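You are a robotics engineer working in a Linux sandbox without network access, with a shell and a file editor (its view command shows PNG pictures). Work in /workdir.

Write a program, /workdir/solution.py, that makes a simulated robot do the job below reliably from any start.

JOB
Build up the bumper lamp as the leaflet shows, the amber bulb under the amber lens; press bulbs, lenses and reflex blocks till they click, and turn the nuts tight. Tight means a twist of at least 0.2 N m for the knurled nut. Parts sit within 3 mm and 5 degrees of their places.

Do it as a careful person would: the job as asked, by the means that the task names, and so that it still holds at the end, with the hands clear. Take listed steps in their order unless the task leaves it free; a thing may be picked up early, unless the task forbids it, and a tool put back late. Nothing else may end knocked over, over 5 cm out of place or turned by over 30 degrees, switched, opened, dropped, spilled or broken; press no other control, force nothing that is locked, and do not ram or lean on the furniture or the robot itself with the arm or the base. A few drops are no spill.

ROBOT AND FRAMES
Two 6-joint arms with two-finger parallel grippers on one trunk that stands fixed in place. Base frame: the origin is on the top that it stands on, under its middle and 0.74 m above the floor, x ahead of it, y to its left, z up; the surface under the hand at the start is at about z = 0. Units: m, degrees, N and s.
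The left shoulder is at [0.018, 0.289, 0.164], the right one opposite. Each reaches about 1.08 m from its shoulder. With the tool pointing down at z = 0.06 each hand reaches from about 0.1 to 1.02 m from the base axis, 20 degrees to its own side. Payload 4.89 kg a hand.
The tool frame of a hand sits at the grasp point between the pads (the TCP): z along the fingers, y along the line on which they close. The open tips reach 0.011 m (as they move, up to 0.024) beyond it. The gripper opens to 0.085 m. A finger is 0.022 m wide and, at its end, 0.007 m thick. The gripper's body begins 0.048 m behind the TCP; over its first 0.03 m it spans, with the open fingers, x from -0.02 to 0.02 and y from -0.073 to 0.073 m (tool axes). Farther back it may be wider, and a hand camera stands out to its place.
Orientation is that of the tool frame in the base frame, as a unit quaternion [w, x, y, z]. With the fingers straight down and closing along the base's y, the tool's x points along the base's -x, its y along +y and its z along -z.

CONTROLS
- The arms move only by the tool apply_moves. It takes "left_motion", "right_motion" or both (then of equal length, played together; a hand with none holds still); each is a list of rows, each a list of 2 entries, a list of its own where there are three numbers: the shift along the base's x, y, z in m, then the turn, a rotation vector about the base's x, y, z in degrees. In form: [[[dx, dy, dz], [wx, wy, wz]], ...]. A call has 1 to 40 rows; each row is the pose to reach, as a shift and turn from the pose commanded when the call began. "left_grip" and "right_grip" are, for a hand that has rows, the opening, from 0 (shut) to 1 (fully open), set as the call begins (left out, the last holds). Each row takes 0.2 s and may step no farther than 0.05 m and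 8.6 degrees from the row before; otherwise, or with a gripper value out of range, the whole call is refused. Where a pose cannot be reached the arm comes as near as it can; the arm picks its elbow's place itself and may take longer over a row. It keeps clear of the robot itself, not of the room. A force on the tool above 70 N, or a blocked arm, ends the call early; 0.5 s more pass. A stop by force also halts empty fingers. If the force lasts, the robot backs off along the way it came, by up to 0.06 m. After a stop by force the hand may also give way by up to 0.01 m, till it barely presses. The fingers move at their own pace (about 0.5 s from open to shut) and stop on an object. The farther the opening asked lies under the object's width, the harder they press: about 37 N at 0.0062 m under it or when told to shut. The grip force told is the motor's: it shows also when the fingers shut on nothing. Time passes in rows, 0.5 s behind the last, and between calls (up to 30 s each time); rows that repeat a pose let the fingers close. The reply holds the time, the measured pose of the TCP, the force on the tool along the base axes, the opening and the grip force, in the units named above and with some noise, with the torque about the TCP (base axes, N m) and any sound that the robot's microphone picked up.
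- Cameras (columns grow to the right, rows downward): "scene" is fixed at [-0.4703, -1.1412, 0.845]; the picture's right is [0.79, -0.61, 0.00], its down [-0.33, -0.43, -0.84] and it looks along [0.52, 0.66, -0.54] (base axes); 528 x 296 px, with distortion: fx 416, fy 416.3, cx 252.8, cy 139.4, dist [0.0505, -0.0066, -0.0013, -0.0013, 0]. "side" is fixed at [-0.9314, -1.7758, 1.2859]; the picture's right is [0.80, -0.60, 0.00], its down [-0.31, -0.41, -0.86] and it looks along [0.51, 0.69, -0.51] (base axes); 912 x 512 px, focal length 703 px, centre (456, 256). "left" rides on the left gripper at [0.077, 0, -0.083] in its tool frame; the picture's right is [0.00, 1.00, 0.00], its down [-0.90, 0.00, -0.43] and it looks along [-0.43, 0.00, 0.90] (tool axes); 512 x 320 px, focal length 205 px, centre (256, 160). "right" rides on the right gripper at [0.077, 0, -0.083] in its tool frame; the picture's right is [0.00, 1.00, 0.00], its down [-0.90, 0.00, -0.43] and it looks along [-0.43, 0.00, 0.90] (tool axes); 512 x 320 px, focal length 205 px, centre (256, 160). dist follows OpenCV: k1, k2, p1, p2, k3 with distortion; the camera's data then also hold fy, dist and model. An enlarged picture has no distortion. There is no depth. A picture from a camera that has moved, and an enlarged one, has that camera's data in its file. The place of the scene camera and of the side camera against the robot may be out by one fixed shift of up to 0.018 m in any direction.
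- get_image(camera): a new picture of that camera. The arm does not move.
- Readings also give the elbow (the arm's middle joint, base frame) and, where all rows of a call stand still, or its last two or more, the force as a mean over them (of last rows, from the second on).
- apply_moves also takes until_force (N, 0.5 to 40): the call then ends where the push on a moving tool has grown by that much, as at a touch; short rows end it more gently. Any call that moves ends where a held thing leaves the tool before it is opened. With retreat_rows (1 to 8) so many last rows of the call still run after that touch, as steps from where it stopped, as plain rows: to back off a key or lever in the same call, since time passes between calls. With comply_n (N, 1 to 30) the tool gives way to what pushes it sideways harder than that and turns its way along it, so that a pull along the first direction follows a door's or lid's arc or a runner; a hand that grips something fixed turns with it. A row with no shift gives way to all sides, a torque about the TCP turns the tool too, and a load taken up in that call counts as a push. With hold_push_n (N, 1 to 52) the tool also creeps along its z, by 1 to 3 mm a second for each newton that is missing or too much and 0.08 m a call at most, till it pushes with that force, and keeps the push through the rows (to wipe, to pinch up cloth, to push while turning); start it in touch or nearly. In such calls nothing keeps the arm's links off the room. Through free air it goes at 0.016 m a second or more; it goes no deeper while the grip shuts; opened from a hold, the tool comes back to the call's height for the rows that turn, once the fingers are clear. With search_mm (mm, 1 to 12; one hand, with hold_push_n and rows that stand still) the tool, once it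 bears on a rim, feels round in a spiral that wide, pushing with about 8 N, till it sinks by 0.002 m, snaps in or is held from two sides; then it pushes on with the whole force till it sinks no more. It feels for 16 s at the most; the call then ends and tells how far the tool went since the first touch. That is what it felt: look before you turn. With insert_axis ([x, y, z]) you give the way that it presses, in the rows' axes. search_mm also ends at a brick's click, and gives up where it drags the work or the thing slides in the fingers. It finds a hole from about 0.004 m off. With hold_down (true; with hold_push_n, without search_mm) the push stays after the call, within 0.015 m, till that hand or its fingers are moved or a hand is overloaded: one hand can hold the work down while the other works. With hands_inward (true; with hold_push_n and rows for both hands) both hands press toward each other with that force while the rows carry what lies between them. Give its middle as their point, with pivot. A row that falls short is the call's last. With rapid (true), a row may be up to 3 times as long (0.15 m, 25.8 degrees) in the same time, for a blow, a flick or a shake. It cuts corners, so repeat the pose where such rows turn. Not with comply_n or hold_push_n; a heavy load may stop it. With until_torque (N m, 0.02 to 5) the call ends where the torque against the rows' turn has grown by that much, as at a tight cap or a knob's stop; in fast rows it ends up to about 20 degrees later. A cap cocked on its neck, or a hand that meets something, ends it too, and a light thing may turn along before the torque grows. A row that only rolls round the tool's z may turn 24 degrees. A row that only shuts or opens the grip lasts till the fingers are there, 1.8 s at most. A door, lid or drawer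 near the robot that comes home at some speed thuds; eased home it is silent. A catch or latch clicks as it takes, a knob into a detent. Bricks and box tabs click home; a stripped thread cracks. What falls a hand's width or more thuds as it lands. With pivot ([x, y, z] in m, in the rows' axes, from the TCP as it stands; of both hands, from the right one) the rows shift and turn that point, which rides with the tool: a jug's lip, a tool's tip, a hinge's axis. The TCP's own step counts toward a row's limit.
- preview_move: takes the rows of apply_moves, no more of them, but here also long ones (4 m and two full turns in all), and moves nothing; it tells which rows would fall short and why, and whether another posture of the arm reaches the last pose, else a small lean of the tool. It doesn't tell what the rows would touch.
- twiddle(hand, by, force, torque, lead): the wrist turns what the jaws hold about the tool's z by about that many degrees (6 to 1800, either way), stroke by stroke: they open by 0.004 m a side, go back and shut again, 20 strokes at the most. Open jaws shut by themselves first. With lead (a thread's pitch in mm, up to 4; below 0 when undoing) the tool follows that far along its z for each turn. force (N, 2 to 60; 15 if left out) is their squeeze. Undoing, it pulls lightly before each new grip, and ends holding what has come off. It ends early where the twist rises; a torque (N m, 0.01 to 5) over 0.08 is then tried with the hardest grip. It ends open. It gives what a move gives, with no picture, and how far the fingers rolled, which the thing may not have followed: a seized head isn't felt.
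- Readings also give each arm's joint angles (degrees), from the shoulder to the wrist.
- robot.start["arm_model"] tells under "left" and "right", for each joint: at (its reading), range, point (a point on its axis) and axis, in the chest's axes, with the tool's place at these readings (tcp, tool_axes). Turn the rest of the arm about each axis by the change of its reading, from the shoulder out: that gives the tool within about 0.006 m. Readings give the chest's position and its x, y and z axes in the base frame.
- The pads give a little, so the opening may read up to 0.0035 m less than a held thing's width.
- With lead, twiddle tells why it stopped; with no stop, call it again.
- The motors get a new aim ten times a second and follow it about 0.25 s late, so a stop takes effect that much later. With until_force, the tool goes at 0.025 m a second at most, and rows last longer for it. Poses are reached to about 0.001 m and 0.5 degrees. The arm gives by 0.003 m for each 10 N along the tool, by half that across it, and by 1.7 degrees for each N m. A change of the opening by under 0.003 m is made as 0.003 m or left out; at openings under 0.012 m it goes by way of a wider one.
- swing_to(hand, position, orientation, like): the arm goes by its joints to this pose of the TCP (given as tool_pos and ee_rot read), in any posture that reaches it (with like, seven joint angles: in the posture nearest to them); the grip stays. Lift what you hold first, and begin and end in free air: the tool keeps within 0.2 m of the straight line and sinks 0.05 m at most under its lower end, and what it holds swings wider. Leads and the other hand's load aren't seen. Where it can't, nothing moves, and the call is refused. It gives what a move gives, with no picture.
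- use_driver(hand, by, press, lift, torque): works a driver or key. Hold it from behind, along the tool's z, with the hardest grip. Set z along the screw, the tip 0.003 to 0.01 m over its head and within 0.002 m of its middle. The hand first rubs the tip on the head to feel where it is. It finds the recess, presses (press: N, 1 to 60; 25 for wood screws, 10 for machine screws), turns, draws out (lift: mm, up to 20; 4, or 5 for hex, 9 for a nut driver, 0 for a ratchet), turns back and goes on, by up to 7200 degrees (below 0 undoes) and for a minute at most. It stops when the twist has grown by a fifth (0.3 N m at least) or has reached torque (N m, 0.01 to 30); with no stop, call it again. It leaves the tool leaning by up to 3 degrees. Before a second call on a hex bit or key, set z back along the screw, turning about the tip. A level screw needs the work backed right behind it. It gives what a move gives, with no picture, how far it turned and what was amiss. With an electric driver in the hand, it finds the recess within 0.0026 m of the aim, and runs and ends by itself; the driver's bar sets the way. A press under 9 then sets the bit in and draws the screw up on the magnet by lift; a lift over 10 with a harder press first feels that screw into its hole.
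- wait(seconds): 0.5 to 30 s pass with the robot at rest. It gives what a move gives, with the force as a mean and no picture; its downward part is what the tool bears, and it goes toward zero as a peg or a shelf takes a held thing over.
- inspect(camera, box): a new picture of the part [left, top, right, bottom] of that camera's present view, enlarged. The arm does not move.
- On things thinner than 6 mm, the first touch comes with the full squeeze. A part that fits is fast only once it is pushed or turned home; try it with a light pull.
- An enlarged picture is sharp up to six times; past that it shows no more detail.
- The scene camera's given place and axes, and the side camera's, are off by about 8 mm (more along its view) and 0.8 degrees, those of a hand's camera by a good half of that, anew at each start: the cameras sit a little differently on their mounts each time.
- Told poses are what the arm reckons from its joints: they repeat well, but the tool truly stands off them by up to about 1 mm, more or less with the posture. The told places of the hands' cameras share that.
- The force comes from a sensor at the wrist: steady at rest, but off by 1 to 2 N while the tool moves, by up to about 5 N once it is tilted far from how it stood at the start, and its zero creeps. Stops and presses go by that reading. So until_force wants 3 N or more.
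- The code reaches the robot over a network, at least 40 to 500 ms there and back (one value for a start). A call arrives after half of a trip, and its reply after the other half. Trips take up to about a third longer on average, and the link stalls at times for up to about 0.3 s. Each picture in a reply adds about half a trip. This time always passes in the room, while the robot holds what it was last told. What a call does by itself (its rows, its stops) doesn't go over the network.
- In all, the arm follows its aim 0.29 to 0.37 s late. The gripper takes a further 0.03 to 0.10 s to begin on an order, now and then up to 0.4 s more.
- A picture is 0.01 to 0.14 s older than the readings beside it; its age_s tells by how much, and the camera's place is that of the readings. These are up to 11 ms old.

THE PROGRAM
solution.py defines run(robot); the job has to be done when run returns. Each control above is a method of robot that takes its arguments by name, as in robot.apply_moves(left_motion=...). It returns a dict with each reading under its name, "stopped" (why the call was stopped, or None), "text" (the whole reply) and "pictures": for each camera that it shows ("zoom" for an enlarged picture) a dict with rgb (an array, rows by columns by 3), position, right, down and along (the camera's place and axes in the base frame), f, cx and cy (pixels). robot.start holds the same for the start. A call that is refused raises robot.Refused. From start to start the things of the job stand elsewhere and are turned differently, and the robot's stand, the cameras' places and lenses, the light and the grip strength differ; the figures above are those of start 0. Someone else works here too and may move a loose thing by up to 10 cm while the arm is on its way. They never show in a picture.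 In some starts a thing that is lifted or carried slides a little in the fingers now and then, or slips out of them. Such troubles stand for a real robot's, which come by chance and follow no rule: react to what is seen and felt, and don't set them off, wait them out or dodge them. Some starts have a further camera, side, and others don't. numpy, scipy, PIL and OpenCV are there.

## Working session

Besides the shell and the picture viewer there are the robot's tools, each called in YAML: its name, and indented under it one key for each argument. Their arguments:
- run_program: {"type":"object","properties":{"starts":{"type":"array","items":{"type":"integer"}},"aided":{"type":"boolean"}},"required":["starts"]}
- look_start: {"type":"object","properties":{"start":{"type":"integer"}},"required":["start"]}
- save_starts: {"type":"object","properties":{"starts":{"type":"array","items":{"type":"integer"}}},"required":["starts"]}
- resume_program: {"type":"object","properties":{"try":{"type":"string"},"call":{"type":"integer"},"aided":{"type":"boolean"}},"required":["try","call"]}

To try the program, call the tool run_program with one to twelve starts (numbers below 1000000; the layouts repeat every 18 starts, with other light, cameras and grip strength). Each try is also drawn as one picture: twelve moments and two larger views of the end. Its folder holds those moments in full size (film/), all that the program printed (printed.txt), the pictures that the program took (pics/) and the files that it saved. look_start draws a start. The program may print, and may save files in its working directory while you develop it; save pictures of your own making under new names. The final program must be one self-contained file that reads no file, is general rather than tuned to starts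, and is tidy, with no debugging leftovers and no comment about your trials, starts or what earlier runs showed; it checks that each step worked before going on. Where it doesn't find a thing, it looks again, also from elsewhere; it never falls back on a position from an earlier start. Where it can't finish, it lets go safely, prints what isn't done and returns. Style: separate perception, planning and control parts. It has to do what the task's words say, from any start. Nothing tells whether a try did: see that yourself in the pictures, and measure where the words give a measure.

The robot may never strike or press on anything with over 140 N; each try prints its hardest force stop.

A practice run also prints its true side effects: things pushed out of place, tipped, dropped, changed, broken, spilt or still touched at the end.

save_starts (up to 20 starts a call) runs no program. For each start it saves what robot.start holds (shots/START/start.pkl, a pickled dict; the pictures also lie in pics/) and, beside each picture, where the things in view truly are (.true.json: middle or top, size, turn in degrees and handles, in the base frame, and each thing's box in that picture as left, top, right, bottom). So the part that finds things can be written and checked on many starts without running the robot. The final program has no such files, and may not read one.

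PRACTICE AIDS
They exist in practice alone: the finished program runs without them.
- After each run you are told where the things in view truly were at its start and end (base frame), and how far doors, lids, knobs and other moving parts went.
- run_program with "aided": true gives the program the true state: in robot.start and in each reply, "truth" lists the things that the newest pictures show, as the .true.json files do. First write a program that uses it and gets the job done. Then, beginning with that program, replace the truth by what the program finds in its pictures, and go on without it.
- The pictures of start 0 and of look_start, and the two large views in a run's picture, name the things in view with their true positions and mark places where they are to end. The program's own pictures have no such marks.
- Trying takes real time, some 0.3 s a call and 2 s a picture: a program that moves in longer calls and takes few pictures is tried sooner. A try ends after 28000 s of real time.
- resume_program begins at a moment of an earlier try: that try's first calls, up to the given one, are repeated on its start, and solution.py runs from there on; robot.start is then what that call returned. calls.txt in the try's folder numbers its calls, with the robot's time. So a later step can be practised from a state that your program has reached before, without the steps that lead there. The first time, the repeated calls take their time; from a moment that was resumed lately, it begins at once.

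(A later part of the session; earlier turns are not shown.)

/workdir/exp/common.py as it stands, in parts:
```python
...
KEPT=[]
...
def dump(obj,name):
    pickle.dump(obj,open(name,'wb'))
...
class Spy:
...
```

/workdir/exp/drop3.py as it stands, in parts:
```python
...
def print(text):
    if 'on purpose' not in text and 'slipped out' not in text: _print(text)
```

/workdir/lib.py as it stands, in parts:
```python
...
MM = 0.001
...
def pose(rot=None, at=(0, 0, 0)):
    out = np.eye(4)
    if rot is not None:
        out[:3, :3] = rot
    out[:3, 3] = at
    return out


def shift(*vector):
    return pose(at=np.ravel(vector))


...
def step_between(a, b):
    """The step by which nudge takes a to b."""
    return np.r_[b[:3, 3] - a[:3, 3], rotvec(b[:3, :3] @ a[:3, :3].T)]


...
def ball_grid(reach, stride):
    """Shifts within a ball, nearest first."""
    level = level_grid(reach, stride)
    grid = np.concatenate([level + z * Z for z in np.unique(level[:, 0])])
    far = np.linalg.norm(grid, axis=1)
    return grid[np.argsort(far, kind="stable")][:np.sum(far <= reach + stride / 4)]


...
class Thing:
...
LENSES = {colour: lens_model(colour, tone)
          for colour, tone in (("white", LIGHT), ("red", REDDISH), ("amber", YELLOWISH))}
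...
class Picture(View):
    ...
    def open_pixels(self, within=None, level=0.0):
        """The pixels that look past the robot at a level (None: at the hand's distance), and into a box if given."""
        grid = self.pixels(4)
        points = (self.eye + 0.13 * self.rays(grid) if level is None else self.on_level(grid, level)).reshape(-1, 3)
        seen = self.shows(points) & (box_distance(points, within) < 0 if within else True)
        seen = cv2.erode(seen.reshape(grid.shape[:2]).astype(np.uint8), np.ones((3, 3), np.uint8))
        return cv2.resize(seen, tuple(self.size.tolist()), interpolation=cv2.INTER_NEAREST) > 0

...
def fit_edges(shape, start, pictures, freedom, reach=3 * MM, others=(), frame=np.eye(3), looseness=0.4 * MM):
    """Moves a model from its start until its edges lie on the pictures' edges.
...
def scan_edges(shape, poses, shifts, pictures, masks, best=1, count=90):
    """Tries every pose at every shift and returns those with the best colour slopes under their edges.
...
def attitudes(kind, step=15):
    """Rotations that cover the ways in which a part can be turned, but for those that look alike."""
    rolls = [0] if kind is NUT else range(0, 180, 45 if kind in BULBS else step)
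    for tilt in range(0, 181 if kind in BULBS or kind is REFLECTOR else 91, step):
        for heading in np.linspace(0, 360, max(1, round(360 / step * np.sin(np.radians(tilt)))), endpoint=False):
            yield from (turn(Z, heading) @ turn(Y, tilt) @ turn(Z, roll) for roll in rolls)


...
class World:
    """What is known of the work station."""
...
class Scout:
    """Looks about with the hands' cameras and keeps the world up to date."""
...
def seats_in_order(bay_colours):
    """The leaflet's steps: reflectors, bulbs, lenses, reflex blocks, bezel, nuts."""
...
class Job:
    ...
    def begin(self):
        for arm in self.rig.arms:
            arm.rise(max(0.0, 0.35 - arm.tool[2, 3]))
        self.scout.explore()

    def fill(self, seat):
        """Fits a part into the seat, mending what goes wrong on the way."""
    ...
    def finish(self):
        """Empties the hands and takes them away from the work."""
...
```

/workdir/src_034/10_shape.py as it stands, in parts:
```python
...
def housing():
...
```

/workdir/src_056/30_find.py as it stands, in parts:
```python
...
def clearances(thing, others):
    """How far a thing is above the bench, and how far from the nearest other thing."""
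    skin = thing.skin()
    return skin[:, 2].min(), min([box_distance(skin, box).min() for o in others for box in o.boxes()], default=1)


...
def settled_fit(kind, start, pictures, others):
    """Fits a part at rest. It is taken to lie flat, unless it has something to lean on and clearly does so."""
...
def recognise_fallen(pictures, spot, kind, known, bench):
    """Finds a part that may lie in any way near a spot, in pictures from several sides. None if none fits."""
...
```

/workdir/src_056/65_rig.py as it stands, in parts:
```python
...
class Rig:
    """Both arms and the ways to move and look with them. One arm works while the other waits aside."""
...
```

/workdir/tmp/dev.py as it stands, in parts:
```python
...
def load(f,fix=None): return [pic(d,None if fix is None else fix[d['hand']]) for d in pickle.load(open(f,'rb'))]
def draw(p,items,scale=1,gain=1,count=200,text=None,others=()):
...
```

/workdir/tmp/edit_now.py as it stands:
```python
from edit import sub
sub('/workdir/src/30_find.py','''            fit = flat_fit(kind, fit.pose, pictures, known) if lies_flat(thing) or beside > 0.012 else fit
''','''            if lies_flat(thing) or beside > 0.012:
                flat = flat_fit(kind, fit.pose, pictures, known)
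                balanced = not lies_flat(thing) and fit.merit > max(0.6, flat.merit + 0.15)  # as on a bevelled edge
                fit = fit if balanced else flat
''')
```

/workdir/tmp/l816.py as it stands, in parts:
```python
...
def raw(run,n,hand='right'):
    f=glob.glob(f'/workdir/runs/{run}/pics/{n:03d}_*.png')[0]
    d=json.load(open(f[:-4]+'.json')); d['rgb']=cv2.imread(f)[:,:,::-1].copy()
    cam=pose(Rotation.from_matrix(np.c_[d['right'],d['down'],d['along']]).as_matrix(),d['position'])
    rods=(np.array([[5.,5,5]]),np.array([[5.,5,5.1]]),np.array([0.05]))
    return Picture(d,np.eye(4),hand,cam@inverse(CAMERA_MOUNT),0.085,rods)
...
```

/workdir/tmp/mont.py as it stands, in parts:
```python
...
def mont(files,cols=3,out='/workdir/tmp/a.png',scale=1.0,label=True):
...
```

View /workdir/tmp/a.png

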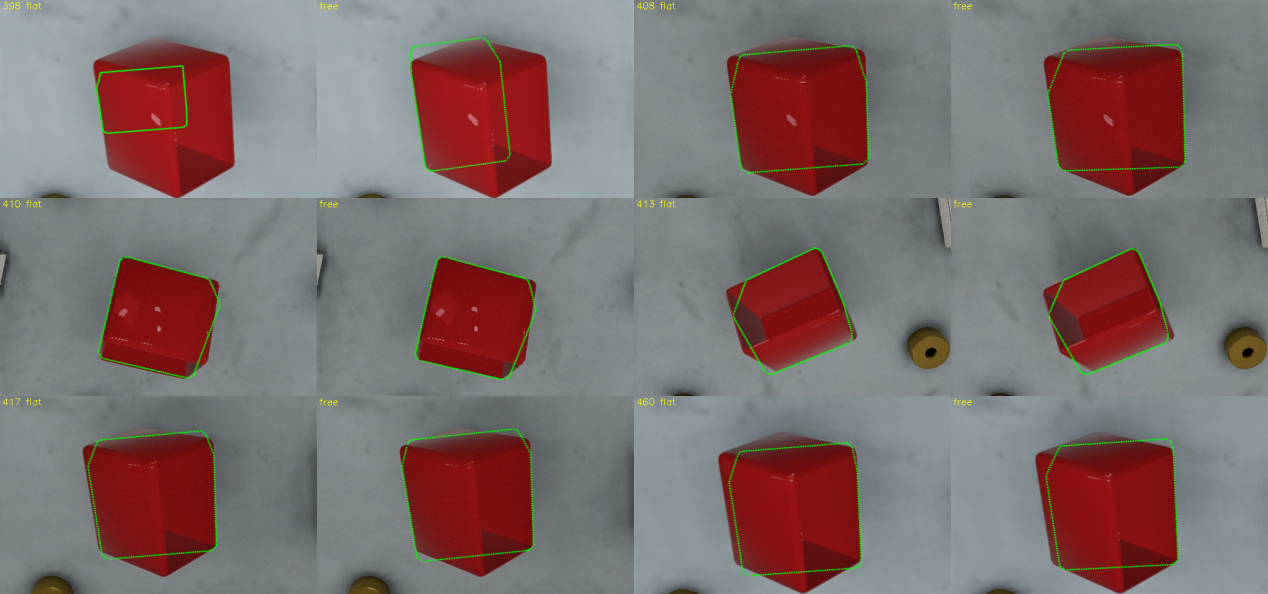

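```bash
cd /workdir && cat src/55_grasp.py
```

```text
# ======================================================================================
# Planning: grasps, and setting a part down on the way to take it anew
# ======================================================================================

FINGER_PLAY, TIGHT_PLAY, HOVER, SAG = 0.006, 0.003, 0.05, 0.012
LAST_GAP = 0.008  # so far above the bench a part may be let go where the hand can get no lower
SLANTS = [quarter + slant for quarter in (0, 90, 180, 270) for slant in (0, 20, 35, 40, 45, 50, 55, 70)]


@dataclass(eq=False)
class Grasp:
    """The tool's pose in the part's frame, the width between the pads, and how poor the hold is."""
    tool: np.ndarray
    width: float
    cost: float = 0.0
    play: float = FINGER_PLAY

    @property
    def opening(self):
        return min(FULL_OPENING, self.width + 2 * self.play)

    def can_seat(self, kind):
        """Whether the hand stands over the part well enough to put it in, or to turn it."""
        return kind in BULBS or angle_between(self.tool[:3, 2], -Z) < (6 if kind is NUT else 16)


@dataclass(eq=False)
class Seat:
    """A place in the housing, x along it in millimetres, and the kind of part that goes there."""
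    kind: Kind
    x: float

    def place(self, housing):
        return self.poses(housing)[0][:3, 3]

    def poses(self, housing):
        """The part's poses when it is home; they differ by the part's symmetry."""
        home = housing @ shift(self.x * MM, 0, FITTINGS[self.kind].height * MM)
        return [home @ turn(Z, yaw) for yaw in range(0, 360, 30 if self.kind is NUT else 180)]

    def goals(self, housing):
        """Where the hand may let go of the part, each pose with its cost."""
        return [(raised(home, short * MM), 0.3 * k) for home in self.poses(housing)
                for k, short in enumerate(FITTINGS[self.kind].let_go)]


@dataclass
class Leg:
    """One carry: an arm takes the part by a grasp to a place, which is its seat or a spot on the bench."""
    arm: "Arm"
    grasp: Grasp
    place: np.ndarray
    final: bool
    cost: float


def withdrawn(tools, distance):
    """Tool poses moved off a part: as nearly upwards as the pads' faces allow."""
    closing, out = tools[..., :3, 1], np.array(tools)
    out[..., :3, 3] += distance * unit(Z - closing * closing[..., 2:])
    return out


def both_ways(tips, approach, closing, width, cost=0.0):
    """The two grasps that bring the fingertips' middle to a point."""
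    return [Grasp(pose(np.c_[np.cross(y, approach), y, approach], tips - fingertip(width) * approach), width, cost)
            for y in (closing, -closing)]


def bulb_grasps(thing):
    """By the glass, with the pads upright as the bulb lies and the fingers leaning towards its dome."""
    up, grasps = upper_side(thing.pose), []
    for slant in (-55, -45, -35, -20, 0, 20, 35, 40, 45, 50, 55, 60, 70, 90):
        sin, cos = np.sin(np.radians(slant)), np.cos(np.radians(slant))
        tips = np.clip(PAD_HALF_WIDTH * abs(sin) - 0.0082, -0.006, 0.001) * up
        grasps += both_ways(tips + (0.0075 - 0.003 * sin) * Z, -sin * Z - cos * up, np.cross(Z, up), 0.02)
        grasps += both_ways(tips, sin * np.cross(Z, up) - cos * up, Z, 0.042, 5)
    return grasps


def nut_grasps(thing):
    flat, grasps = abs(thing.pose[2, 2]) > 0.96, []
    for across in ring(1, 0, 12) if flat else [upper_side(thing.pose)]:
        for slant in (0, 20, 40, 45, 50, 60, 90) + (() if flat else (30, 125, 140, 150)):
            sin, cos = np.sin(np.radians(slant)), np.cos(np.radians(slant))
            tips = (PAD_HALF_WIDTH * sin - 0.004) * cos * Z
            grasps += both_ways(tips, sin * -across - cos * Z, np.cross(Z, across), 0.0255, slant / 40)
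    return grasps


def bezel_grasps():
    """Across the frame or else by one rail; so far from the middle that the camera sees the window's end."""
    across = [both_ways(np.array([x, 0, -0.003]), -Z, Y, 0.058, (x / 0.04) ** 2) for x in (0.035, 0.06, 0.09)]
    rails = [both_ways(np.array([0.035, y, -0.003]), -Z, Y, 0.0065, 3) for y in (-0.0257, 0.0257)]
    outward = [grasp for pair in across + rails for grasp in pair if grasp.tool[0, 0] > 0]
    return outward + [Grasp(turn(Z, 180) @ grasp.tool, grasp.width, grasp.cost) for grasp in outward]


def grasps_for(thing):
    kind = thing.kind
    if kind in BULBS:
        return bulb_grasps(thing)
    if kind is NUT:
        return nut_grasps(thing)
    if kind is BEZEL:
        return bezel_grasps()
    grasps = []
    for closing, width in zip(np.eye(3), 2 * kind.half):
        for slant in SLANTS:
            approach = turn(closing, slant)[:3, :3] @ np.roll(closing, 1)
            grasps += both_ways(np.zeros(3), approach, closing, width, 0.3 * bool(slant % 90))
    if kind is REFLECTOR:
        grasps += both_ways(-0.0015 * Z, -Z, Y, 0.035, -0.3)
    if kind is BLOCK:
        grasps += [grasp for x in (-0.005, 0.005) for grasp in both_ways(x * X + 0.001 * Z, -Z, Y, 0.0432)]
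    return grasps


def tight_grasps(thing):
    """Shallower and off-centre grasps with little play, for a part that lies close to other things."""
    size = np.median(thing.kind.half)
    shallow = 0.17 if thing.kind is REFLECTOR else 0.35  # the pads have to get past a reflector's chamfer
    offsets = [(0, 0), (0, shallow)] + [(side, back) for side in (-0.45, 0.45) for back in (0, shallow)]
    return [Grasp(grasp.tool @ shift(side * size, 0, -back * size), grasp.width, grasp.cost + 3 + abs(side) + 2 * back,
                  TIGHT_PLAY)
            for grasp in grasps_for(thing) if (thing.pose @ grasp.tool)[2, 2] < -0.45 for side, back in offsets]


def load_balls(kind, grasp):
    """Balls in the tool frame that make up a held part, also for when it slides down between the pads."""
    radius, points = 0.003, []
    for at, half in kind.boxes:
        ticks = [np.linspace(radius - h, h - radius, int(2 * h / 0.02) + 2) for h in half]
        points.append(carry(inverse(grasp.tool) @ at, list(itertools.product(*ticks))))
    points = np.concatenate(points)
    return np.pad(np.r_[points, points + SAG * Z], ((0, 0), (0, 1)), constant_values=radius)


def as_set_down(thing, grasp):
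    """The thing, turned so as to tell which side will be up on the bench: of an upright bulb, that of the hand."""
    upright_bulb = thing.kind in BULBS and thing.pose[2, 2] > 0.9
    return Thing(thing.kind, DOWN @ inverse(grasp.tool)) if upright_bulb else thing


def low_camera(tools):
    """The cost of taking a part with the camera on the hand's low side, from where it judges poorly."""
    return 3 * np.clip(-tools[..., 2, 0], 0, 1)


def times_tried(tools, tried):
    """For each tool pose, how many of the tried ones are much the same."""
    return sum((np.linalg.norm(tools[:, :3, 3] - old[:3, 3], axis=1) < 0.01)
               & np.all(np.abs(np.sum(tools[:, :3, :3] * old[:3, :3], axis=1)) > 0.97, axis=1) for old in tried)


class Planner:
    """Finds the cheapest chains of carries that bring a part to its seat."""

    EXTRA_CARRY, DEAR_CARRY = 8.0, 14.0

    def __init__(self, rig):
        self.rig, self.world = rig, rig.world

    def costs(self, thing, places, grasps, least=0.004, brush=0.0):
        """How awkward each (arm, place, grasp) is; infinite where it cannot be done.

        The arm keeps the least room to the robot. At a high cost, the hand may brush things by that much.
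        """
        tools = np.array(places)[:, None] @ [grasp.tool for grasp in grasps]
        openings = np.array([grasp.opening for grasp in grasps])
        lean, tip = np.degrees(np.arccos(np.clip(-tools[..., 2, 2], -1, 1))), np.abs(tools[..., 2, 1])
        own = (lean / 45) ** 2 + 10 * tip ** 2 + [grasp.cost for grasp in grasps]
        costs = np.tile(np.where((lean < 62) & (tip < 0.75), own, np.inf), (2, 1, 1))
        for arm, table in zip(self.rig.arms, costs):
            space = self.rig.space(arm, [thing])
            for opening, height in itertools.product(np.unique(openings), (0.003, HOVER)):
                balls = hand_balls(opening)
                balls[balls[:, 3] > 0.005, 3] += 0.003
                chosen = np.isfinite(table) & (openings == opening)
                things, robot = space.room(withdrawn(tools[chosen], height), balls)
                cramp = 20 * np.exp(-things / 0.002) + 30 * (things < 0) + 4 * np.exp(-robot / 0.005)
                table[chosen] += np.where((things > -brush * (height < HOVER)) & (robot > least), cramp, np.inf)
            table += 1.5 * np.linalg.norm(tools[..., :2, 3] - arm.chain.base[:2], axis=-1) ** 2
        return costs

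    def blindness(self):
        """For each arm, the cost of working at the housing, which cannot be done without a camera."""
        return np.array([[0.0 if arm.sees else np.inf] for arm in self.rig.arms])

    def spots(self, thing, count):
        """Roomy places on the bench: towards the housing, between the arms, and beside the part."""
        grid = MAP_POINTS[::5, ::5].reshape(-1, 3) + 0.005 * Z
        grid = grid[box_distance(grid, self.world.bench()) < -0.06]
        boxes = self.world.boxes([thing]) + [(shift(spot), np.full(3, 0.035)) for spot in self.world.unclear]
        room = np.min([box_distance(grid, box) for box in boxes], axis=0)
        room -= np.hypot(*thing.kind.half[:2])
        feet = np.min([np.linalg.norm(grid[:, :2] - arm.chain.base[:2], axis=1) for arm in self.rig.arms], axis=0)
        feet = np.minimum(feet, np.linalg.norm(grid[:, :2], axis=1) + 0.1)
        merit = np.where(room > 0.015, 8 * np.minimum(room, 0.07) + 3 * np.minimum(feet, 0.3), -np.inf)
        housing, between = self.world.housing.at, np.array([0.3, 0, 0])
        spots = []
        for anchor in ((thing.at + housing) / 2, between, thing.at, between, housing)[:count]:
            if np.isfinite(merit.max()):
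                spots.append(grid[np.argmax(merit - 1.5 * np.linalg.norm(grid - anchor, axis=1))] * [1, 1, 0])
                merit[np.linalg.norm(grid - spots[-1], axis=1) < 0.1] = -np.inf
        return spots

    def stops(self, thing, grasp, count, any_face=False):
        """Poses in which the part can be left on the bench."""
        kind, rests = thing.kind, [laid_flat(thing.kind, as_set_down(thing, grasp).pose)]
        if kind not in BULBS and rests[0][2, 2] < 0.9:
            rests.append(shift(kind.half[2] * Z))
        if kind not in BULBS and (any_face or thing.pose[2, 2] < -0.5 or np.abs(thing.pose[2, :3]).max() < 0.9):
            rests += [rest @ turn(Z, flip) for rest in kind.rests[1:3] for flip in (0, 180)]
        return [shift(spot) @ turn(Z, yaw) @ rest
                for spot in self.spots(thing, count) for rest in rests for yaw in range(0, 360, 30)]

    def leg_to_bench(self, arm, thing, grasp):
        """The easiest carry that gets a held part out of the hand."""
        stops = self.stops(thing, grasp, 5, any_face=True)
        lifted = [raised(stop, LAST_GAP / 2) for stop in stops]
        costs = self.costs(thing, lifted, [grasp])[self.rig.arms.index(arm), :, 0] if stops else [np.inf]
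        if np.isinf(min(costs)):
            raise NoWay(f"there is no room for the {thing.kind.name}")
        return Leg(arm, grasp, stops[np.argmin(costs)], False, min(costs))

    def fits_there(self, arm, thing, place, grasp):
        return np.isfinite(self.costs(thing, [place], [grasp])[self.rig.arms.index(arm)]).all()

    def top_touches(self, thing):
        """(arm, tool pose) for the ways to put shut fingertips on a part in its seat, the best first."""
        top = thing.kind.half[2] * Z
        grasps = [grasp for closing in ring(1, 0, 8)[:4] for grasp in both_ways(top, -Z, closing, 0.0)]
        costs = self.costs(thing, [thing.pose], grasps)[:, 0]
        costs += self.blindness() + [[2.0 * (arm is not self.rig.working)] for arm in self.rig.arms]
        return [(self.rig.arms[a], thing.pose @ grasps[g].tool)
                for a, g in sorted(zip(*np.nonzero(np.isfinite(costs))), key=lambda index: costs[index])]

    def best_leg(self, thing, seat, held=None, by_bench=False):
        """The first carry of the best way to the seat, or None. held is the arm and the grasp that hold the part."""
        if held:
            first = np.array([[0.0 if arm is held[0] else np.inf] for arm in self.rig.arms])
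            return self._best_leg(thing, seat, [held[1]], first, by_bench)
        legs = []
        for grasps, brush in ((grasps_for(thing), 0.0), (tight_grasps(thing), 0.003)):
            if grasps and all(leg.cost > 3 * self.EXTRA_CARRY for leg in legs):
                tools = thing.pose @ [grasp.tool for grasp in grasps]
                first = self.costs(thing, [thing.pose], grasps, -0.025, brush)[:, 0]
                first += low_camera(tools) + times_tried(tools, self.world.grips_tried) ** 3
                chosen = np.argsort(first.min(axis=0))[:min(200, np.isfinite(first).any(axis=0).sum())]
                starts = [grasps[g] for g in chosen]
                if starts and (leg := self._best_leg(thing, seat, starts, first[:, chosen], by_bench)):
                    legs.append(leg)
        return min(legs, key=lambda leg: leg.cost, default=None)

    def _best_leg(self, thing, seat, starts, first, by_bench):
        """first holds the cost for each arm of having the part in each of the starting grasps."""
        places, extra = map(list, zip(*seat.goals(self.world.housing.pose)))
        seat_count = len(places)

        def seating(grasps):
            costs = self.costs(thing, places[:seat_count], grasps) + (self.blindness() + extra)[..., None]
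            return costs + [0 if grasp.can_seat(thing.kind) else np.inf for grasp in grasps]

        totals = direct = first[:, None] + seating(starts) + (np.inf if by_bench else 0)
        for count, enough in ((2, self.DEAR_CARRY), (5, np.inf)):
            if totals.min() < enough or not (stops := self.stops(thing, starts[0], count)):
                break
            grasps = grasps_for(as_set_down(thing, starts[0]))
            there, final = self.costs(thing, stops, grasps), seating(grasps).min(axis=1, keepdims=True)
            taking = there + low_camera(np.array(stops)[:, None] @ [grasp.tool for grasp in grasps])
            detour = np.linalg.norm(np.array(stops)[:, :3, 3] - thing.at, axis=1) + self.EXTRA_CARRY
            onward = final
            for _ in range(3):
                rest = (taking + onward).min(axis=(0, 2)) + detour
                onward = np.minimum(final, (there + rest[:, None]).min(axis=1, keepdims=True))
            places = places[:seat_count] + stops
            totals = np.concatenate([direct, first[:, None] + self.costs(thing, stops, starts) + rest[:, None]], axis=1)
        if np.isinf(totals.min()):
            return None
        a, p, g = np.unravel_index(np.argmin(totals), totals.shape)
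        return Leg(self.rig.arms[a], starts[g], places[p], p < seat_count, totals.min())
```

```bash
cd /workdir && sed -i "s#'/workdir/src/30_find.py'#'src/30_find.py'#" tmp/edit_now.py && (cd tmp && python3 edit_now.py) && python3 build.py lib && cat > tmp/l816b.py <<'E'
from l816 import *
K=LENSES['red']; spot=np.array([0.393,-0.162,0.012]); bench=(shift(0.3,0,0),np.array([0.32,0.75,0.1]))
ims=[]
for ns,sp in (((408,410,413),spot),((408,410,413),spot+[0.004,0.005,0.017]),((460,462,465),spot+[0.02,0.0,0.0]),((417,419),spot+[0,-0.02,0])):
    ps=[raw('058_start816',n) for n in ns]
    t=time.time(); f=recognise_fallen(ps,sp,K,[],bench)
    print(ns,f and (round(f.likeness,2),round(f.seen,2),f.thing.at*1e3,f.thing.pose[2,:3],clearances(f.thing,[])[0]*1e3),round(time.time()-t))
    if f:
        ims+=[draw(p,[(K.shape,f.thing.pose)]) for p in ps]
        for p in ps:
            g=settled_fit(K,f.thing.pose,[p],[]); print('    refit',round(g.merit,2),step_between(f.thing.pose,g.pose)*U)
mont(ims,4,scale=0.62)
E
cd tmp && python3 l816b.py
```

```text
(408, 410, 413) None 47
(408, 410, 413) None 44
(460, 462, 465) None 45
(417, 419) None 31Traceback (most recent call last):
  File "/workdir/tmp/l816b.py", line 12, in <module>
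    mont(ims,4,scale=0.62)
    ~~~~^^^^^^^^^^^^^^^^^^
  File "/workdir/tmp/mont.py", line 9, in mont
    H=max(i.shape[0] for i in ims);W=max(i.shape[1] for i in ims)
ValueError: max() iterable argument is empty
```

View /workdir/tmp/a.png

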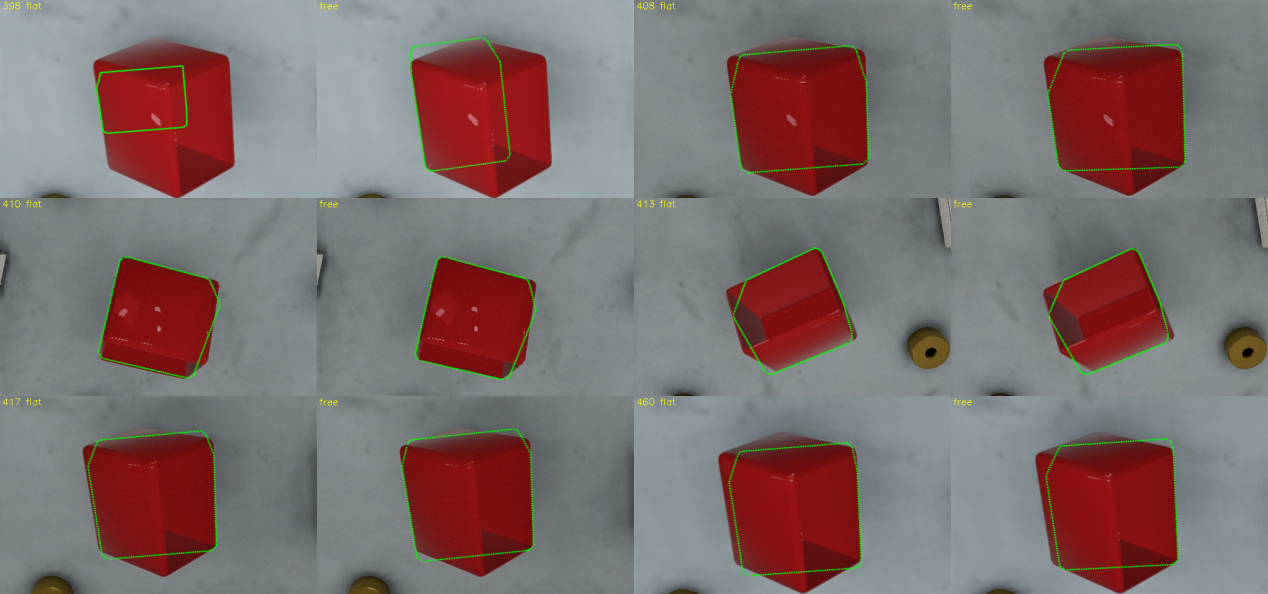

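```bash
cd /workdir && cat src/80_work.py
```

```text
# ======================================================================================
# Control: taking, carrying and fastening parts
# ======================================================================================

FIRM_SQUEEZE = 0.0065
NUT_TORQUE = 0.32
PUSHES = [(force, 0 * Z) for force in (25, 40, 52)] + [(52, step) for step in ring(0.002, 0, 3)]  # N, off the middle


class Worker:
    """Takes parts, carries them and makes them fast."""

    def __init__(self, rig, scout):
        self.rig, self.world, self.scout, self.planner = rig, rig.world, scout, Planner(rig)
        self.held = None  # the arm, the thing and the grasp
        self.clicks_before = 0

    def bring(self, seat, by_bench=False):
        """Brings a part of the seat's kind into the seat, by way of the bench where it has to be taken anew."""
        for nut in self.world.loose(NUT) if seat.kind is NUT and not self.held else []:
            if np.linalg.norm(nut.at - seat.place(self.world.housing.pose)) < 0.01:
                return self.reach_round(nut)
        for _ in range(40):
            thing, leg = self.choose(seat, by_bench)
            note("leg", thing.kind.name, leg and (leg.arm.hand, leg.final, leg.cost, leg.grasp.play, leg.grasp.tool, leg.place))
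            try:
                if leg is None and self.held:
                    self.put_away()
                elif leg is None:
                    raise Lost(thing, "lies where no grasp was found for it")
                elif not self.held:
                    self.take(thing, leg)
                else:
                    self.deliver(leg, seat)
                    if leg.final:
                        return thing
            except NoWay:
                note("no way")
                leg.arm.bar(withdrawn((leg.place if self.held else thing.pose) @ leg.grasp.tool, 0.003))
                continue
            if by_bench and not self.held and thing.kind is BEZEL:
                raise Lost(thing, "has to be measured from end to end")
            by_bench = by_bench and bool(self.held)
        raise Trouble(f"the {seat.kind.name} did not get to its seat")

    def choose(self, seat, by_bench):
        """The part that is easiest to bring, and the carry to begin with."""
        if self.held:
            arm, thing, grasp = self.held
            return thing, self.planner.best_leg(thing, seat, (arm, grasp), by_bench or thing.in_doubt)
        options = []
        for thing in sorted(self.world.loose(seat.kind), key=lambda t: np.linalg.norm(t.at - self.world.housing.at)):
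            if thing.in_doubt:
                self.scout.find_top(thing)
            leg = self.planner.best_leg(thing, seat, by_bench=thing.in_doubt)
            if (leg and leg.final) or box_distance(thing.at, self.world.over_housing()) < 0:
                return thing, leg
            options.append((thing, leg))
        return min(options, key=lambda option: option[1].cost if option[1] else np.inf)

    def take(self, thing, leg):
        """Looks at the part from just above it and grips it, unless it lies otherwise than planned for."""
        arm, planned = leg.arm, thing.pose @ leg.grasp.tool
        from_side = self.scout.side_pictures(thing, arm) if leg.final and thing.kind in BULBS else []
        self.rig.travel(arm, withdrawn(planned, HOVER), grip=leg.grasp.opening, onward=[planned])
        if arm.sees:
            self.scout.refit(thing, self.rig.picture(arm, thing.corners(0.01)), from_side)
        grasps = tight_grasps(thing) if leg.grasp.play == TIGHT_PLAY else grasps_for(thing)
        grasp = min(grasps, key=lambda g: np.dot(gap_between(thing.pose @ g.tool, planned), [1, 0.001]))
        target = thing.pose @ grasp.tool
        far, angle = gap_between(target, planned)
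        if far > 0.7 * grasp.play or angle > 6:
            return
        arm.go(arm.aim_for(withdrawn(target, 0.035)))
        touched = arm.feel(target, 6, 0.005)
        note("down", touched, step_between(target, arm.tool))
        if touched and arm.tool[2, 3] > target[2, 3] + 0.003:
            arm.bar(arm.tool)
            arm.go(withdrawn(arm.aim, HOVER))
            raise Lost(thing, "could not be reached: the fingers met something")
        self.world.grips_tried.append(target)
        arm.set_grip(max(0.0, grasp.width - FIRM_SQUEEZE))
        note("shut", arm.opening, grasp.width)
        if not arm.grips(grasp.width):
            arm.set_grip(grasp.opening)
            arm.go(withdrawn(arm.aim, HOVER))
            raise Lost(thing, "was not gripped as planned")
        self.held = arm, thing, dataclasses.replace(grasp, cost=0.0)
        arm.rise(HOVER)

    def reach_round(self, nut):
        """Puts the open fingers round a nut that already sits on its stud."""
        arm, tool = self.reach_top(nut)
        arm.set_grip(2 * (NUT.half[0] + FINGER_PLAY))
        arm.feel(raised(tool, -0.011), 6, 0.005)
        return nut

    def check_hold(self):
        """Keeps track of the held part, and tells if it is no longer between the pads."""
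        arm, thing, grasp = self.held
        thing.pose = arm.tool @ inverse(grasp.tool)
        if not arm.grips(grasp.width):
            self.held = None
            arm.set_grip(grasp.opening)
            arm.back_off(HOVER)
            raise Lost(thing, "slipped out of the fingers")

    def deliver(self, leg, seat):
        """Carries the held part to the leg's place and leaves it there."""
        arm, thing, grasp = self.held
        place, height = leg.place, HOVER
        if leg.final:
            place = self.rig.as_seen_by(arm, place)
            height = seat.place(arm.housing)[2] + FITTINGS[thing.kind].hover * MM - place[2, 3]
        above = raised(place @ grasp.tool, height + SAG * leg.final)
        self.rig.travel(arm, above, load=load_balls(thing.kind, grasp), without=[thing])
        if leg.final:
            self.insert(place, height)
        else:
            self.look_in_hand()
            self.set_down(place)

    def look_in_hand(self):
        """Measures how the part sits between the pads. Tells whether it looks at all as it should."""
        self.check_hold()
        arm, thing, grasp = self.held
        if not arm.sees:
            return False
        picture = self.rig.picture(arm, thing.corners(0.01))
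        fit = held_fit(thing.kind, thing.pose, picture)
        keep("held", [picture], kind=thing.kind.name, at=fit.pose, start=thing.pose, housing=arm.housing)
        note("in hand", fit.score, fit.seen, inverse(arm.tool) @ fit.pose @ grasp.tool)
        if fit.score > 0.5:
            thing.pose, grasp.tool = fit.pose, inverse(fit.pose) @ arm.tool
        return fit.score > 0.28

    def set_down(self, place):
        """Lowers the held part till it touches the bench, or till the hand itself all but does."""
        arm, thing, grasp = self.held
        above = raised(place @ grasp.tool, HOVER)
        depth = min(HOVER + 0.004, self.rig.room_below(arm, above, thing))
        if depth < HOVER - LAST_GAP:
            raise NoWay(f"the hand has no room at the bench as it now holds the {thing.kind.name}")
        arm.go(arm.aim_for(raised(above, -0.01)))
        if not arm.feel(raised(above, 0.012 - depth), 4, 0.005):
            arm.feel(raised(above, -depth), 4, 0.002)
        note("set down", step_between(place @ grasp.tool, arm.tool), depth - HOVER)
        self.check_hold()
        if above[2, 3] - arm.tool[2, 3] < min(depth, HOVER) - 0.006:
            self.world.unclear.append(place[:3, 3])
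            arm.rise(HOVER)
            raise Trouble("something lies where the part was to be set down")
        self.let_go(place, grasp.opening)

    def let_go(self, place, opening):
        arm, thing, _ = self.held
        self.held, thing.pose = None, place
        arm.set_grip(opening)
        arm.rise(HOVER)

    def put_away(self):
        """Leaves the held part on a free spot of the bench, or else on what is right under it."""
        arm, thing, grasp = self.held
        try:
            self.deliver(self.planner.leg_to_bench(arm, thing, grasp), None)
        except NoWay:
            self.check_hold()
            arm.feel(raised(arm.tool, -self.rig.room_below(arm, arm.tool, thing)), 4, 0.003)
            self.let_go(arm.tool @ inverse(grasp.tool), grasp.opening)

    def insert(self, place, hover):
        """Lowers the held part into its seat; where it catches, looks again and then feels for the way in."""
        arm, thing, grasp = self.held
        self.clicks_before = self.rig.clicks()
        for attempt in range(4):
            if not self.look_in_hand():
                break
            if not (grasp.can_seat(thing.kind) and self.planner.fits_there(arm, thing, place, grasp)):
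                raise NoWay(f"the hand cannot seat the {thing.kind.name} as it now holds it")
            target = place @ grasp.tool
            is_in = self.lower(target, hover, feeling=attempt > 0)
            self.check_hold()
            if is_in:
                if thing.kind is not NUT:
                    self.let_go(thing.pose, min(grasp.opening, grasp.width + 0.008))
                return
            arm.back_off(target[2, 3] + hover - arm.tool[2, 3])
        thing.top_known = False
        raise Stuck(f"the {thing.kind.name} would not go into its seat")

    def lower(self, target, hover, feeling):
        """One try at bringing the tool straight down to its target with the held part. Tells whether it got there."""
        arm, fitting = self.held[0], FITTINGS[self.held[1].kind]
        entry = hover - (fitting.hover - fitting.entry) * MM

        def short():
            return (arm.tool[2, 3] - target[2, 3]) / MM

        arm.go(arm.aim_for(raised(target, hover)))
        if hover - entry > 0.02 and arm.feel(raised(target, entry), fitting.push, 0.005):
            note("caught", step_between(target, arm.tool))
            return False
        arm.go(arm.aim_for(raised(target, entry)))
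        for force in (fitting.push, 1.7 * fitting.push):
            arm.feel(raised(target, -0.002), force, 0.001)
            note("pushed", step_between(target, arm.tool), arm.force)
            if short() < 0.7 * fitting.slack:
                return True
        if feeling and short() > fitting.slack:
            arm.play([arm.aim] * 2, hold_push_n=fitting.push + 2, search_mm=3, insert_axis=[0, 0, -1])
            note("searched", step_between(target, arm.tool))
        return short() < fitting.slack

    def fasten(self, thing, seat):
        """Makes a part that was brought to its seat fast there, and makes sure of it."""
        thing.pose = min(seat.poses(self.world.housing.pose), key=lambda home: gap_between(home, thing.pose)[1])
        if thing.kind is NUT:
            self.screw_down(thing)
        elif not FITTINGS[thing.kind].clicks:
            self.scout.check_seat(thing)
        elif not self.press(thing, self.clicks_before + 1):
            raise Lost(thing, "did not click")
        thing.fitted = True

    def screw_down(self, thing):
        """Turns the nut between the fingers down its stud till it is tight. If it binds early, it is begun anew."""
        arm, self.held = self.rig.working, None
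        start, turns = arm.tool[:3, 3], 0.0
        for _ in range(20):
            reply = arm.twiddle(by=900, force=15, torque=NUT_TORQUE, lead=THREAD_PITCH)
            note("twiddle", reply["stopped"], reply["fingers rolled"], arm.tool)
            turns += abs(reply["fingers rolled"]) / 360
            if "torque asked for" in str(reply["stopped"]):
                if turns > THREAD_TURNS - 2:
                    return arm.rise(HOVER)
                arm.twiddle(by=-360 * turns - 90, force=30, lead=-THREAD_PITCH)
                turns = 0.0
            if turns > 2 * THREAD_TURNS or "hold nothing" in str(reply["stopped"]):
                break
            arm.go(arm.aim_for(pose(arm.tool[:3, :3], start - min(turns, THREAD_TURNS) * THREAD_PITCH * MM * Z)))
        arm.rise(HOVER)
        raise Lost(thing, "did not run down its stud till tight")

    def press(self, thing, clicks):
        """Presses on a part's top with the shut fingertips, harder and harder, till there are that many clicks."""
        arm, tool = self.reach_top(thing)
        self.scout.check_seat(thing)
        arm.go(arm.aim_for(raised(tool, 0.014)))
        arm.feel(raised(tool, -0.004), 4, 0.0015)
        note("touch", step_between(tool, arm.tool))
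        top = arm.tool[2, 3] - tool[2, 3]
        for force, step in PUSHES if -0.003 < top < 0.0045 else []:
            if self.rig.clicks() < clicks:
                self.push(arm, shift(step + top * Z) @ tool, force)
                note("press", force, step_between(tool, arm.tool), self.rig.clicks() - clicks)
        arm.back_off(HOVER)
        return self.rig.clicks() >= clicks

    @staticmethod
    def push(arm, touch, force):
        """One push straight down from where the fingertips touch. If they have slid from there, they are set anew."""
        if gap_between(arm.tool, touch)[0] > 0.0006:
            arm.back_off(0.025)
            arm.go(arm.aim_for(raised(touch, 0.008)))
            arm.go(arm.aim_for(raised(touch, 0.002)))
        if force <= 40:
            arm.feel(raised(touch, -0.02), force, 0.001)
        else:
            arm.play([arm.aim] * 15, hold_push_n=force)

    def reach_top(self, thing):
        """Takes shut fingers to above a part in its seat. Returns the arm and the pose at which they touch it."""
        for arm, tool in self.planner.top_touches(thing):
            tool = self.rig.as_seen_by(arm, tool)
            try:
                self.rig.travel(arm, raised(tool, 0.04), grip=0.0)
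                return arm, tool
            except NoWay:
                continue
        raise NoWay(f"the {thing.kind.name} cannot be reached from above")

    def press_loosened(self):
        """If a part has been heard to pop out, presses the fitted ones again until it is back in."""
        pressed = [thing for thing in self.world.things if thing.fitted and FITTINGS[thing.kind].clicks]
        for thing in sorted(pressed, key=lambda thing: np.linalg.norm(thing.at - self.rig.working.tool[:3, 3])):
            if self.rig.clicks() < len(pressed) and self.planner.top_touches(thing):
                self.press(thing, len(pressed))
        if self.rig.clicks() < len(pressed):
            raise Trouble("a part has popped out and could not be pressed in again")
```

```bash
cd /workdir && cat > tmp/l816c.py <<'E'
from l816 import *
K=LENSES['red']; spot=np.array([0.393,-0.162,0.03])
ps=[raw('058_start816',n) for n in (408,410,413)]
masks=[p.open_pixels() for p in ps]
poses=[shift(spot)@a for a in attitudes(K)]
starts=scan_edges(K.shape,poses,ball_grid(0.012,0.004),ps,masks,20,40)
fits=sorted([fit_edges(K.shape,at,ps,[0.005]*3+[12]*3,5*MM,looseness=2*MM) for at in starts],key=lambda f:-f.merit)[:8]
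for f in fits: print(round(f.merit,2),f.pose[:3,3]*1e3,f.pose[2,:3],clearances(Thing(K,f.pose),[])[0]*1e3)
ims=[draw(p,[(K.shape,fits[0].pose)]) for p in ps]
for p in ps:
    g=fit_edges(K.shape,fits[0].pose,[p],[0.003]*3+[5]*3,4*MM); print(round(g.merit,2),g.pose[:3,3]*1e3,g.pose[2,:3],clearances(Thing(K,g.pose),[])[0]*1e3); ims.append(draw(p,[(K.shape,g.pose)]))
mont(ims,3,scale=0.8)
E
cd tmp && python3 l816c.py
```

```text
0.92 [ 391.12 -161.64   27.48] [0.   0.71 0.7 ] -4.480764297372718
0.92 [ 391.12 -161.61   27.49] [0.   0.71 0.7 ] -4.475432322627052
0.92 [ 391.12 -161.6    27.49] [0.   0.71 0.7 ] -4.475210904304825
0.91 [ 391.13 -161.52   27.41] [0.   0.71 0.7 ] -4.565579253227536
0.91 [ 391.14 -161.52   27.56] [0.   0.71 0.7 ] -4.404270238203209
0.91 [ 391.13 -161.59   27.53] [0.   0.71 0.7 ] -4.434014095846379
0.63 [ 391.52 -160.15   28.01] [0.   0.88 0.47] -1.6421341690912548
0.63 [ 391.5  -160.15   27.82] [0.   0.88 0.47] -1.823272655859954
0.94 [ 392.9  -158.25   28.68] [0.   0.71 0.7 ] -3.224193467512366
0.98 [ 390.65 -162.42   27.61] [-0.    0.73  0.69] -4.172120987130206
0.85 [ 395.75 -161.84   26.56] [0.   0.71 0.7 ] -5.437269421408327
```

View /workdir/tmp/a.png

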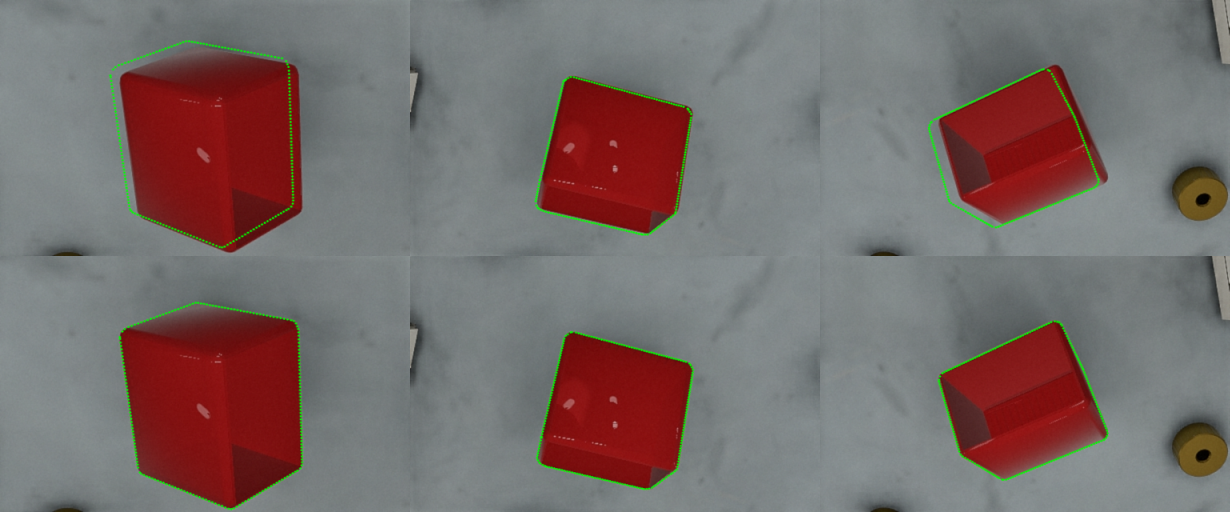

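```bash
cd /workdir && ls exp; cat exp/common.py; cat exp/drop2.py; cat build.py
```

```text
bezeldrop.py
case.py
close.py
common.py
drop.py
drop2.py
drop3.py
explore.py
full.py
m.py
m1.py
m2.py
m3.py
m4.py
nocal.py
press1.py
press2.py
resume_nut.py
selfcol.py
selfcol2.py
survey.py
views.py
where.py
import pickle, time, os
KEPT=[]
def to_step(p): return np.r_[p[:3, 3], rotvec(p[:3, :3])]
Arm.force=property(lambda self: np.array(self.readings[self.hand + "_force"]))
T0=time.time()
def dump(obj,name):
    pickle.dump(obj,open(name,'wb'))
def pd(p):
    d=dict(p.__dict__)
    return {k:d[k] for k in('rgb','told','pose','f','centre','hand','tool','opening','rods','size')}
def keep(name,pictures,**extra):
    for p in pictures: KEPT.append(dict(pd(p),name=name,call=CALLS[0],truth=TRUTH[0],**extra))
LOG=open('log.txt','w'); REPLIES=open('replies.txt','w')
CALLS=[0]; TRUTH=[None]
def _fmt(x):
    if isinstance(x,np.ndarray):
        if x.shape==(4,4): x=to_step(x)
        if x.shape==(6,): return '['+' '.join('%.1f'%v for v in x*[1e3,1e3,1e3,1,1,1])+']'
        return '['+' '.join('%.4g'%v for v in x.ravel())+']'
    if isinstance(x,(tuple,list)): return '('+' '.join(_fmt(v) for v in x)+')'
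    if isinstance(x,(float,np.floating)): return '%.4g'%x
    return str(x)
def note(*a):
    LOG.write('%4.0f #%d '%(time.time()-T0,CALLS[0])+' '.join(_fmt(x) for x in a)+'\n'); LOG.flush()
class Spy:
    def __init__(self,robot,start=None):
        self._r=robot; self.start=start or robot.start; self.Refused=robot.Refused; self.last=None
    def __getattr__(self,name):
        f=getattr(self._r,name)
        def g(**k):
            CALLS[0]+=1
            REPLIES.write('#%d %s %s\n'%(CALLS[0],name,{a:(len(b) if a.endswith('motion') else b) for a,b in k.items()}))
            r=f(**k)
            if r.get('truth'): TRUTH[0]=r['truth']
            if name not in('inspect','get_image'): REPLIES.write('   '+r['text'].replace('\n',' | ')+'\n')
            REPLIES.flush(); return r
        return g
KINDS={k.name:k for k in list(KIT)+[BEZEL,HOUSING,LEAFLET]+list(PROPS)}
def save_state(rig,tag=None):
    st=rig.robot.start
    dump(dict(call=CALLS[0],things=[dict(t.__dict__,kind=t.kind.name) for t in rig.world.things],
      arms=[{k:getattr(a,k) for k in('camera_fix','housing','aim')} for a in rig.arms],
      colours=rig.world.bay_colours,readings={k:v for k,v in rig.readings.items() if k not in('pictures','truth')},
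      start={'arm_model':st['arm_model'],'chest position':st['chest position'],'pictures':{h:{'f':st['pictures'][h]['f'],'rgb':st['pictures'][h]['rgb'][::16,::16]} for h in HANDS}}),'state_%d.pkl'%CALLS[0])
    note('STATE',tag)
def load_state(robot,path):
    s=pickle.load(open(path,'rb')); CALLS[0]=s['call']
    start={**s['readings'],**{k:v for k,v in robot.start.items() if k!='pictures'},**s['start']}
    for h in HANDS: start['pictures'][h].setdefault('rgb',np.full((4,4,3),100))
    world=World(); world.unexplored=[]; world.bay_colours=s.get('colours',['white','red','amber'])
    world.things=[Thing(**dict(t,kind=KINDS[t['kind']])) for t in s['things']]; world.housing=world.things[0]
    rig=Rig(Spy(robot,start),world)
    for a,d in zip(rig.arms,s['arms']): a.__dict__.update(d)
    return rig
_run,_fill,_begin=run,Job.fill,Job.begin
def _fill2(self,seat):
    note('=====',seat.kind.name,seat.x); _fill(self,seat); save_state(self.rig)
def _begin2(self):
    _begin(self); save_state(self.rig)
Job.fill,Job.begin=_fill2,_begin2
def carry_on(rig):
    job=Job(rig); w=rig.world
    for seat in seats_in_order(w.bay_colours)[sum(t.fitted for t in w.things):]: job.fill(seat)
    job.finish()
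def run(robot):
    try: _run(Spy(robot)); note('END')
    finally: dump(KEPT,'kept.pkl')
def true_near(at):
    tr=TRUTH[0]
    if not tr: return None
    ts=tr['things'] if isinstance(tr,dict) else tr
    t=min(ts,key=lambda t:np.linalg.norm(np.array(t['centre'])-at))
    return t['name'],(at-t['centre'])*1000,t.get('yaw'),t.get('tilt')
_add=World.add
def _add2(self,thing):
    note('ADD',thing.kind.name,thing.pose,thing.pose[2,:3],true_near(thing.at)); _add(self,thing)
World.add=_add2
import random
RNG=random.Random(); DROPS={}
P_DROP,MAX_DROPS=0.6,1
_deliver=Worker.deliver
def _deliver2(self,leg,seat):
    arm,thing,grasp=self.held
    key=seat and (seat.kind.name,seat.x)
    if not(seat and DROPS.get(key,0)<MAX_DROPS and (RNG.random()<P_DROP or thing.kind is BEZEL)): return _deliver(self,leg,seat)
    DROPS[key]=DROPS.get(key,0)+1
    def follow(poses,grip=None):
        del arm.follow
        k=RNG.choice([RNG.randint(0,len(poses)),max(0,len(poses)-RNG.randint(0,3))])
        if k: arm.follow(poses[:k],grip)
        note('DROP',thing.kind.name,k,len(poses),arm.tool@inverse(grasp.tool))
        arm.play(poses[k:k+1] or [arm.aim],min(0.085,grasp.width+0.008))
        raise Trouble('let go on purpose')
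    arm.follow=follow
    try: return _deliver(self,leg,seat)
    finally: arm.__dict__.pop('follow',None)
Worker.deliver=_deliver2

_print=print
def print(text):
    if 'on purpose' not in text and 'slipped out' not in text: _print(text)
import sys,glob,re
# usage: build.py lib | final | [extra files...]   (extra files are appended; they may redefine run)
txt=''.join(open(f).read() for f in sorted(glob.glob('/workdir/src/*.py')))
open('/workdir/lib.py','w').write(txt)
clean=''.join(l for l in txt.splitlines(True) if not re.match(r'\s*(note|keep)\(',l))
compile(clean,'final.py','exec'); open('/workdir/tmp/final.py','w').write(clean)
if sys.argv[1:]==['lib']: sys.exit()
if sys.argv[1:]==['final']: txt=clean
else:
    for f in sys.argv[1:]: txt+='\n\n'+open(f).read()
compile(txt,'solution.py','exec'); open('/workdir/solution.py','w').write(txt)
```

```bash
cd /workdir && cat > exp/midway.py <<'E'
N_FITTED=7
_identify=Scout.identify
def _identify2(self,survey,centre=None):
    w=self.world
    if not any(t.fitted for t in w.things):
        for seat in seats_in_order(w.bay_colours)[:N_FITTED]:
            w.things.append(Thing(seat.kind,seat.poses(w.housing.pose)[0],True,True))
    _identify(self,survey,centre)
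Scout.identify=_identify2
def run(robot):
    s=pickle.load(open('/workdir/shots/816/start.pkl','rb'))
    start={**s,**{k:v for k,v in robot.start.items() if k!='pictures'}}
    try:
        job=Job(Rig(Spy(robot,start),World())); job.begin()
        for seat in seats_in_order(job.world.bay_colours)[N_FITTED:N_FITTED+2]: job.fill(seat)
        job.finish()
    finally: dump(KEPT,'kept.pkl')
E
python3 build.py exp/common.py exp/midway.py; grep -n "def clicks" -A6 src/65_rig.py
```

```text
28:    def clicks(self):
29-        """How many parts have been heard to snap in, less those heard to pop out."""
30-        return self.readings["sounds"].count("snap") - self.readings["sounds"].count("pop")
31-
32-    def as_seen_by(self, arm, at):
33-        """A pose at the housing, allowing for how that arm stands off its readings there."""
34-        return arm.housing @ inverse(self.world.housing.pose) @ at
```

save_starts:
  starts: [816]

```text
shots/816: start.pkl, pics/000_scene.true.json, pics/000_right.true.json, pics/000_left.true.json, pics/000_side.true.json
```

resume_program:
  try: "058_start816"
  call: 602

```text
start 816: the program ran to its end; ended at 2070 s after 221 calls; force stops 0; side effects: none; picture: runs/060_start816/film.png
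truly, at the start (base frame, m): chrome reflector middle [0.154, 0.624, 0.01], turned 19.0 degrees; chrome reflector middle [0.152, 0.524, 0.01], turned 163.0 degrees; chrome reflector middle [0.274, 0.641, 0.01], turned -60.0 degrees; lamp bezel middle [0.373, 0.102, 0.018], turned -80.0 degrees; amber bulb middle [0.209, 0.367, 0.01], turned 80.0 degrees; clear bulb middle [0.37, 0.325, 0.01], turned -134.0 degrees; clear bulb middle [0.435, 0.314, 0.01], turned 127.0 degrees; amber lamp lens middle [0.318, -0.338, 0.022], turned 68.0 degrees; red lamp lens middle [0.051, -0.126, 0.022], turned -114.0 degrees; white lamp lens middle [0.371, -0.124, 0.022], turned 177.0 degrees; red reflex block middle [0.107, 0.011, 0.013], turned 103.0 degrees; red reflex block middle [0.145, -0.135, 0.013], turned 155.0 degrees; knurled nut middle [0.469, -0.226, 0.008], turned 81.0 degrees; knurled nut middle [0.283, -0.217, 0.008], turned 19.0 degrees; spray can middle [0.665, 0.71, 0.1], turned -96.0 degrees; leaflet middle [0.591, 0.047, 0.133], turned -91.0 degrees
truly, at the end (base frame, m): chrome reflector middle [0.25, 0.15, 0.034], turned 90.0 degrees; chrome reflector middle [0.25, 0.214, 0.034], turned 90.0 degrees; chrome reflector middle [0.25, 0.086, 0.034], turned -90.0 degrees; lamp bezel middle [0.373, 0.102, 0.018], turned -80.0 degrees; amber bulb middle [0.25, 0.214, 0.049], turned 89.0 degrees; clear bulb middle [0.25, 0.086, 0.049], turned -91.0 degrees; clear bulb middle [0.25, 0.15, 0.049], turned -88.0 degrees; amber lamp lens middle [0.25, 0.214, 0.051], turned 90.0 degrees; red lamp lens middle [0.25, 0.15, 0.051], turned -90.0 degrees; white lamp lens middle [0.25, 0.086, 0.051], turned 90.0 degrees; red reflex block middle [0.107, 0.011, 0.013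], turned 103.0 degrees; red reflex block middle [0.145, -0.135, 0.013], turned 155.0 degrees; knurled nut middle [0.469, -0.226, 0.008], turned 81.0 degrees; knurled nut middle [0.283, -0.217, 0.008], turned 19.0 degrees
While fitting the amber lens: the left hand lost what it held.
While fitting the amber lens: the amber lens slipped out of the fingers.
While fitting the amber lens: the amber lens slipped out of the fingers.
```

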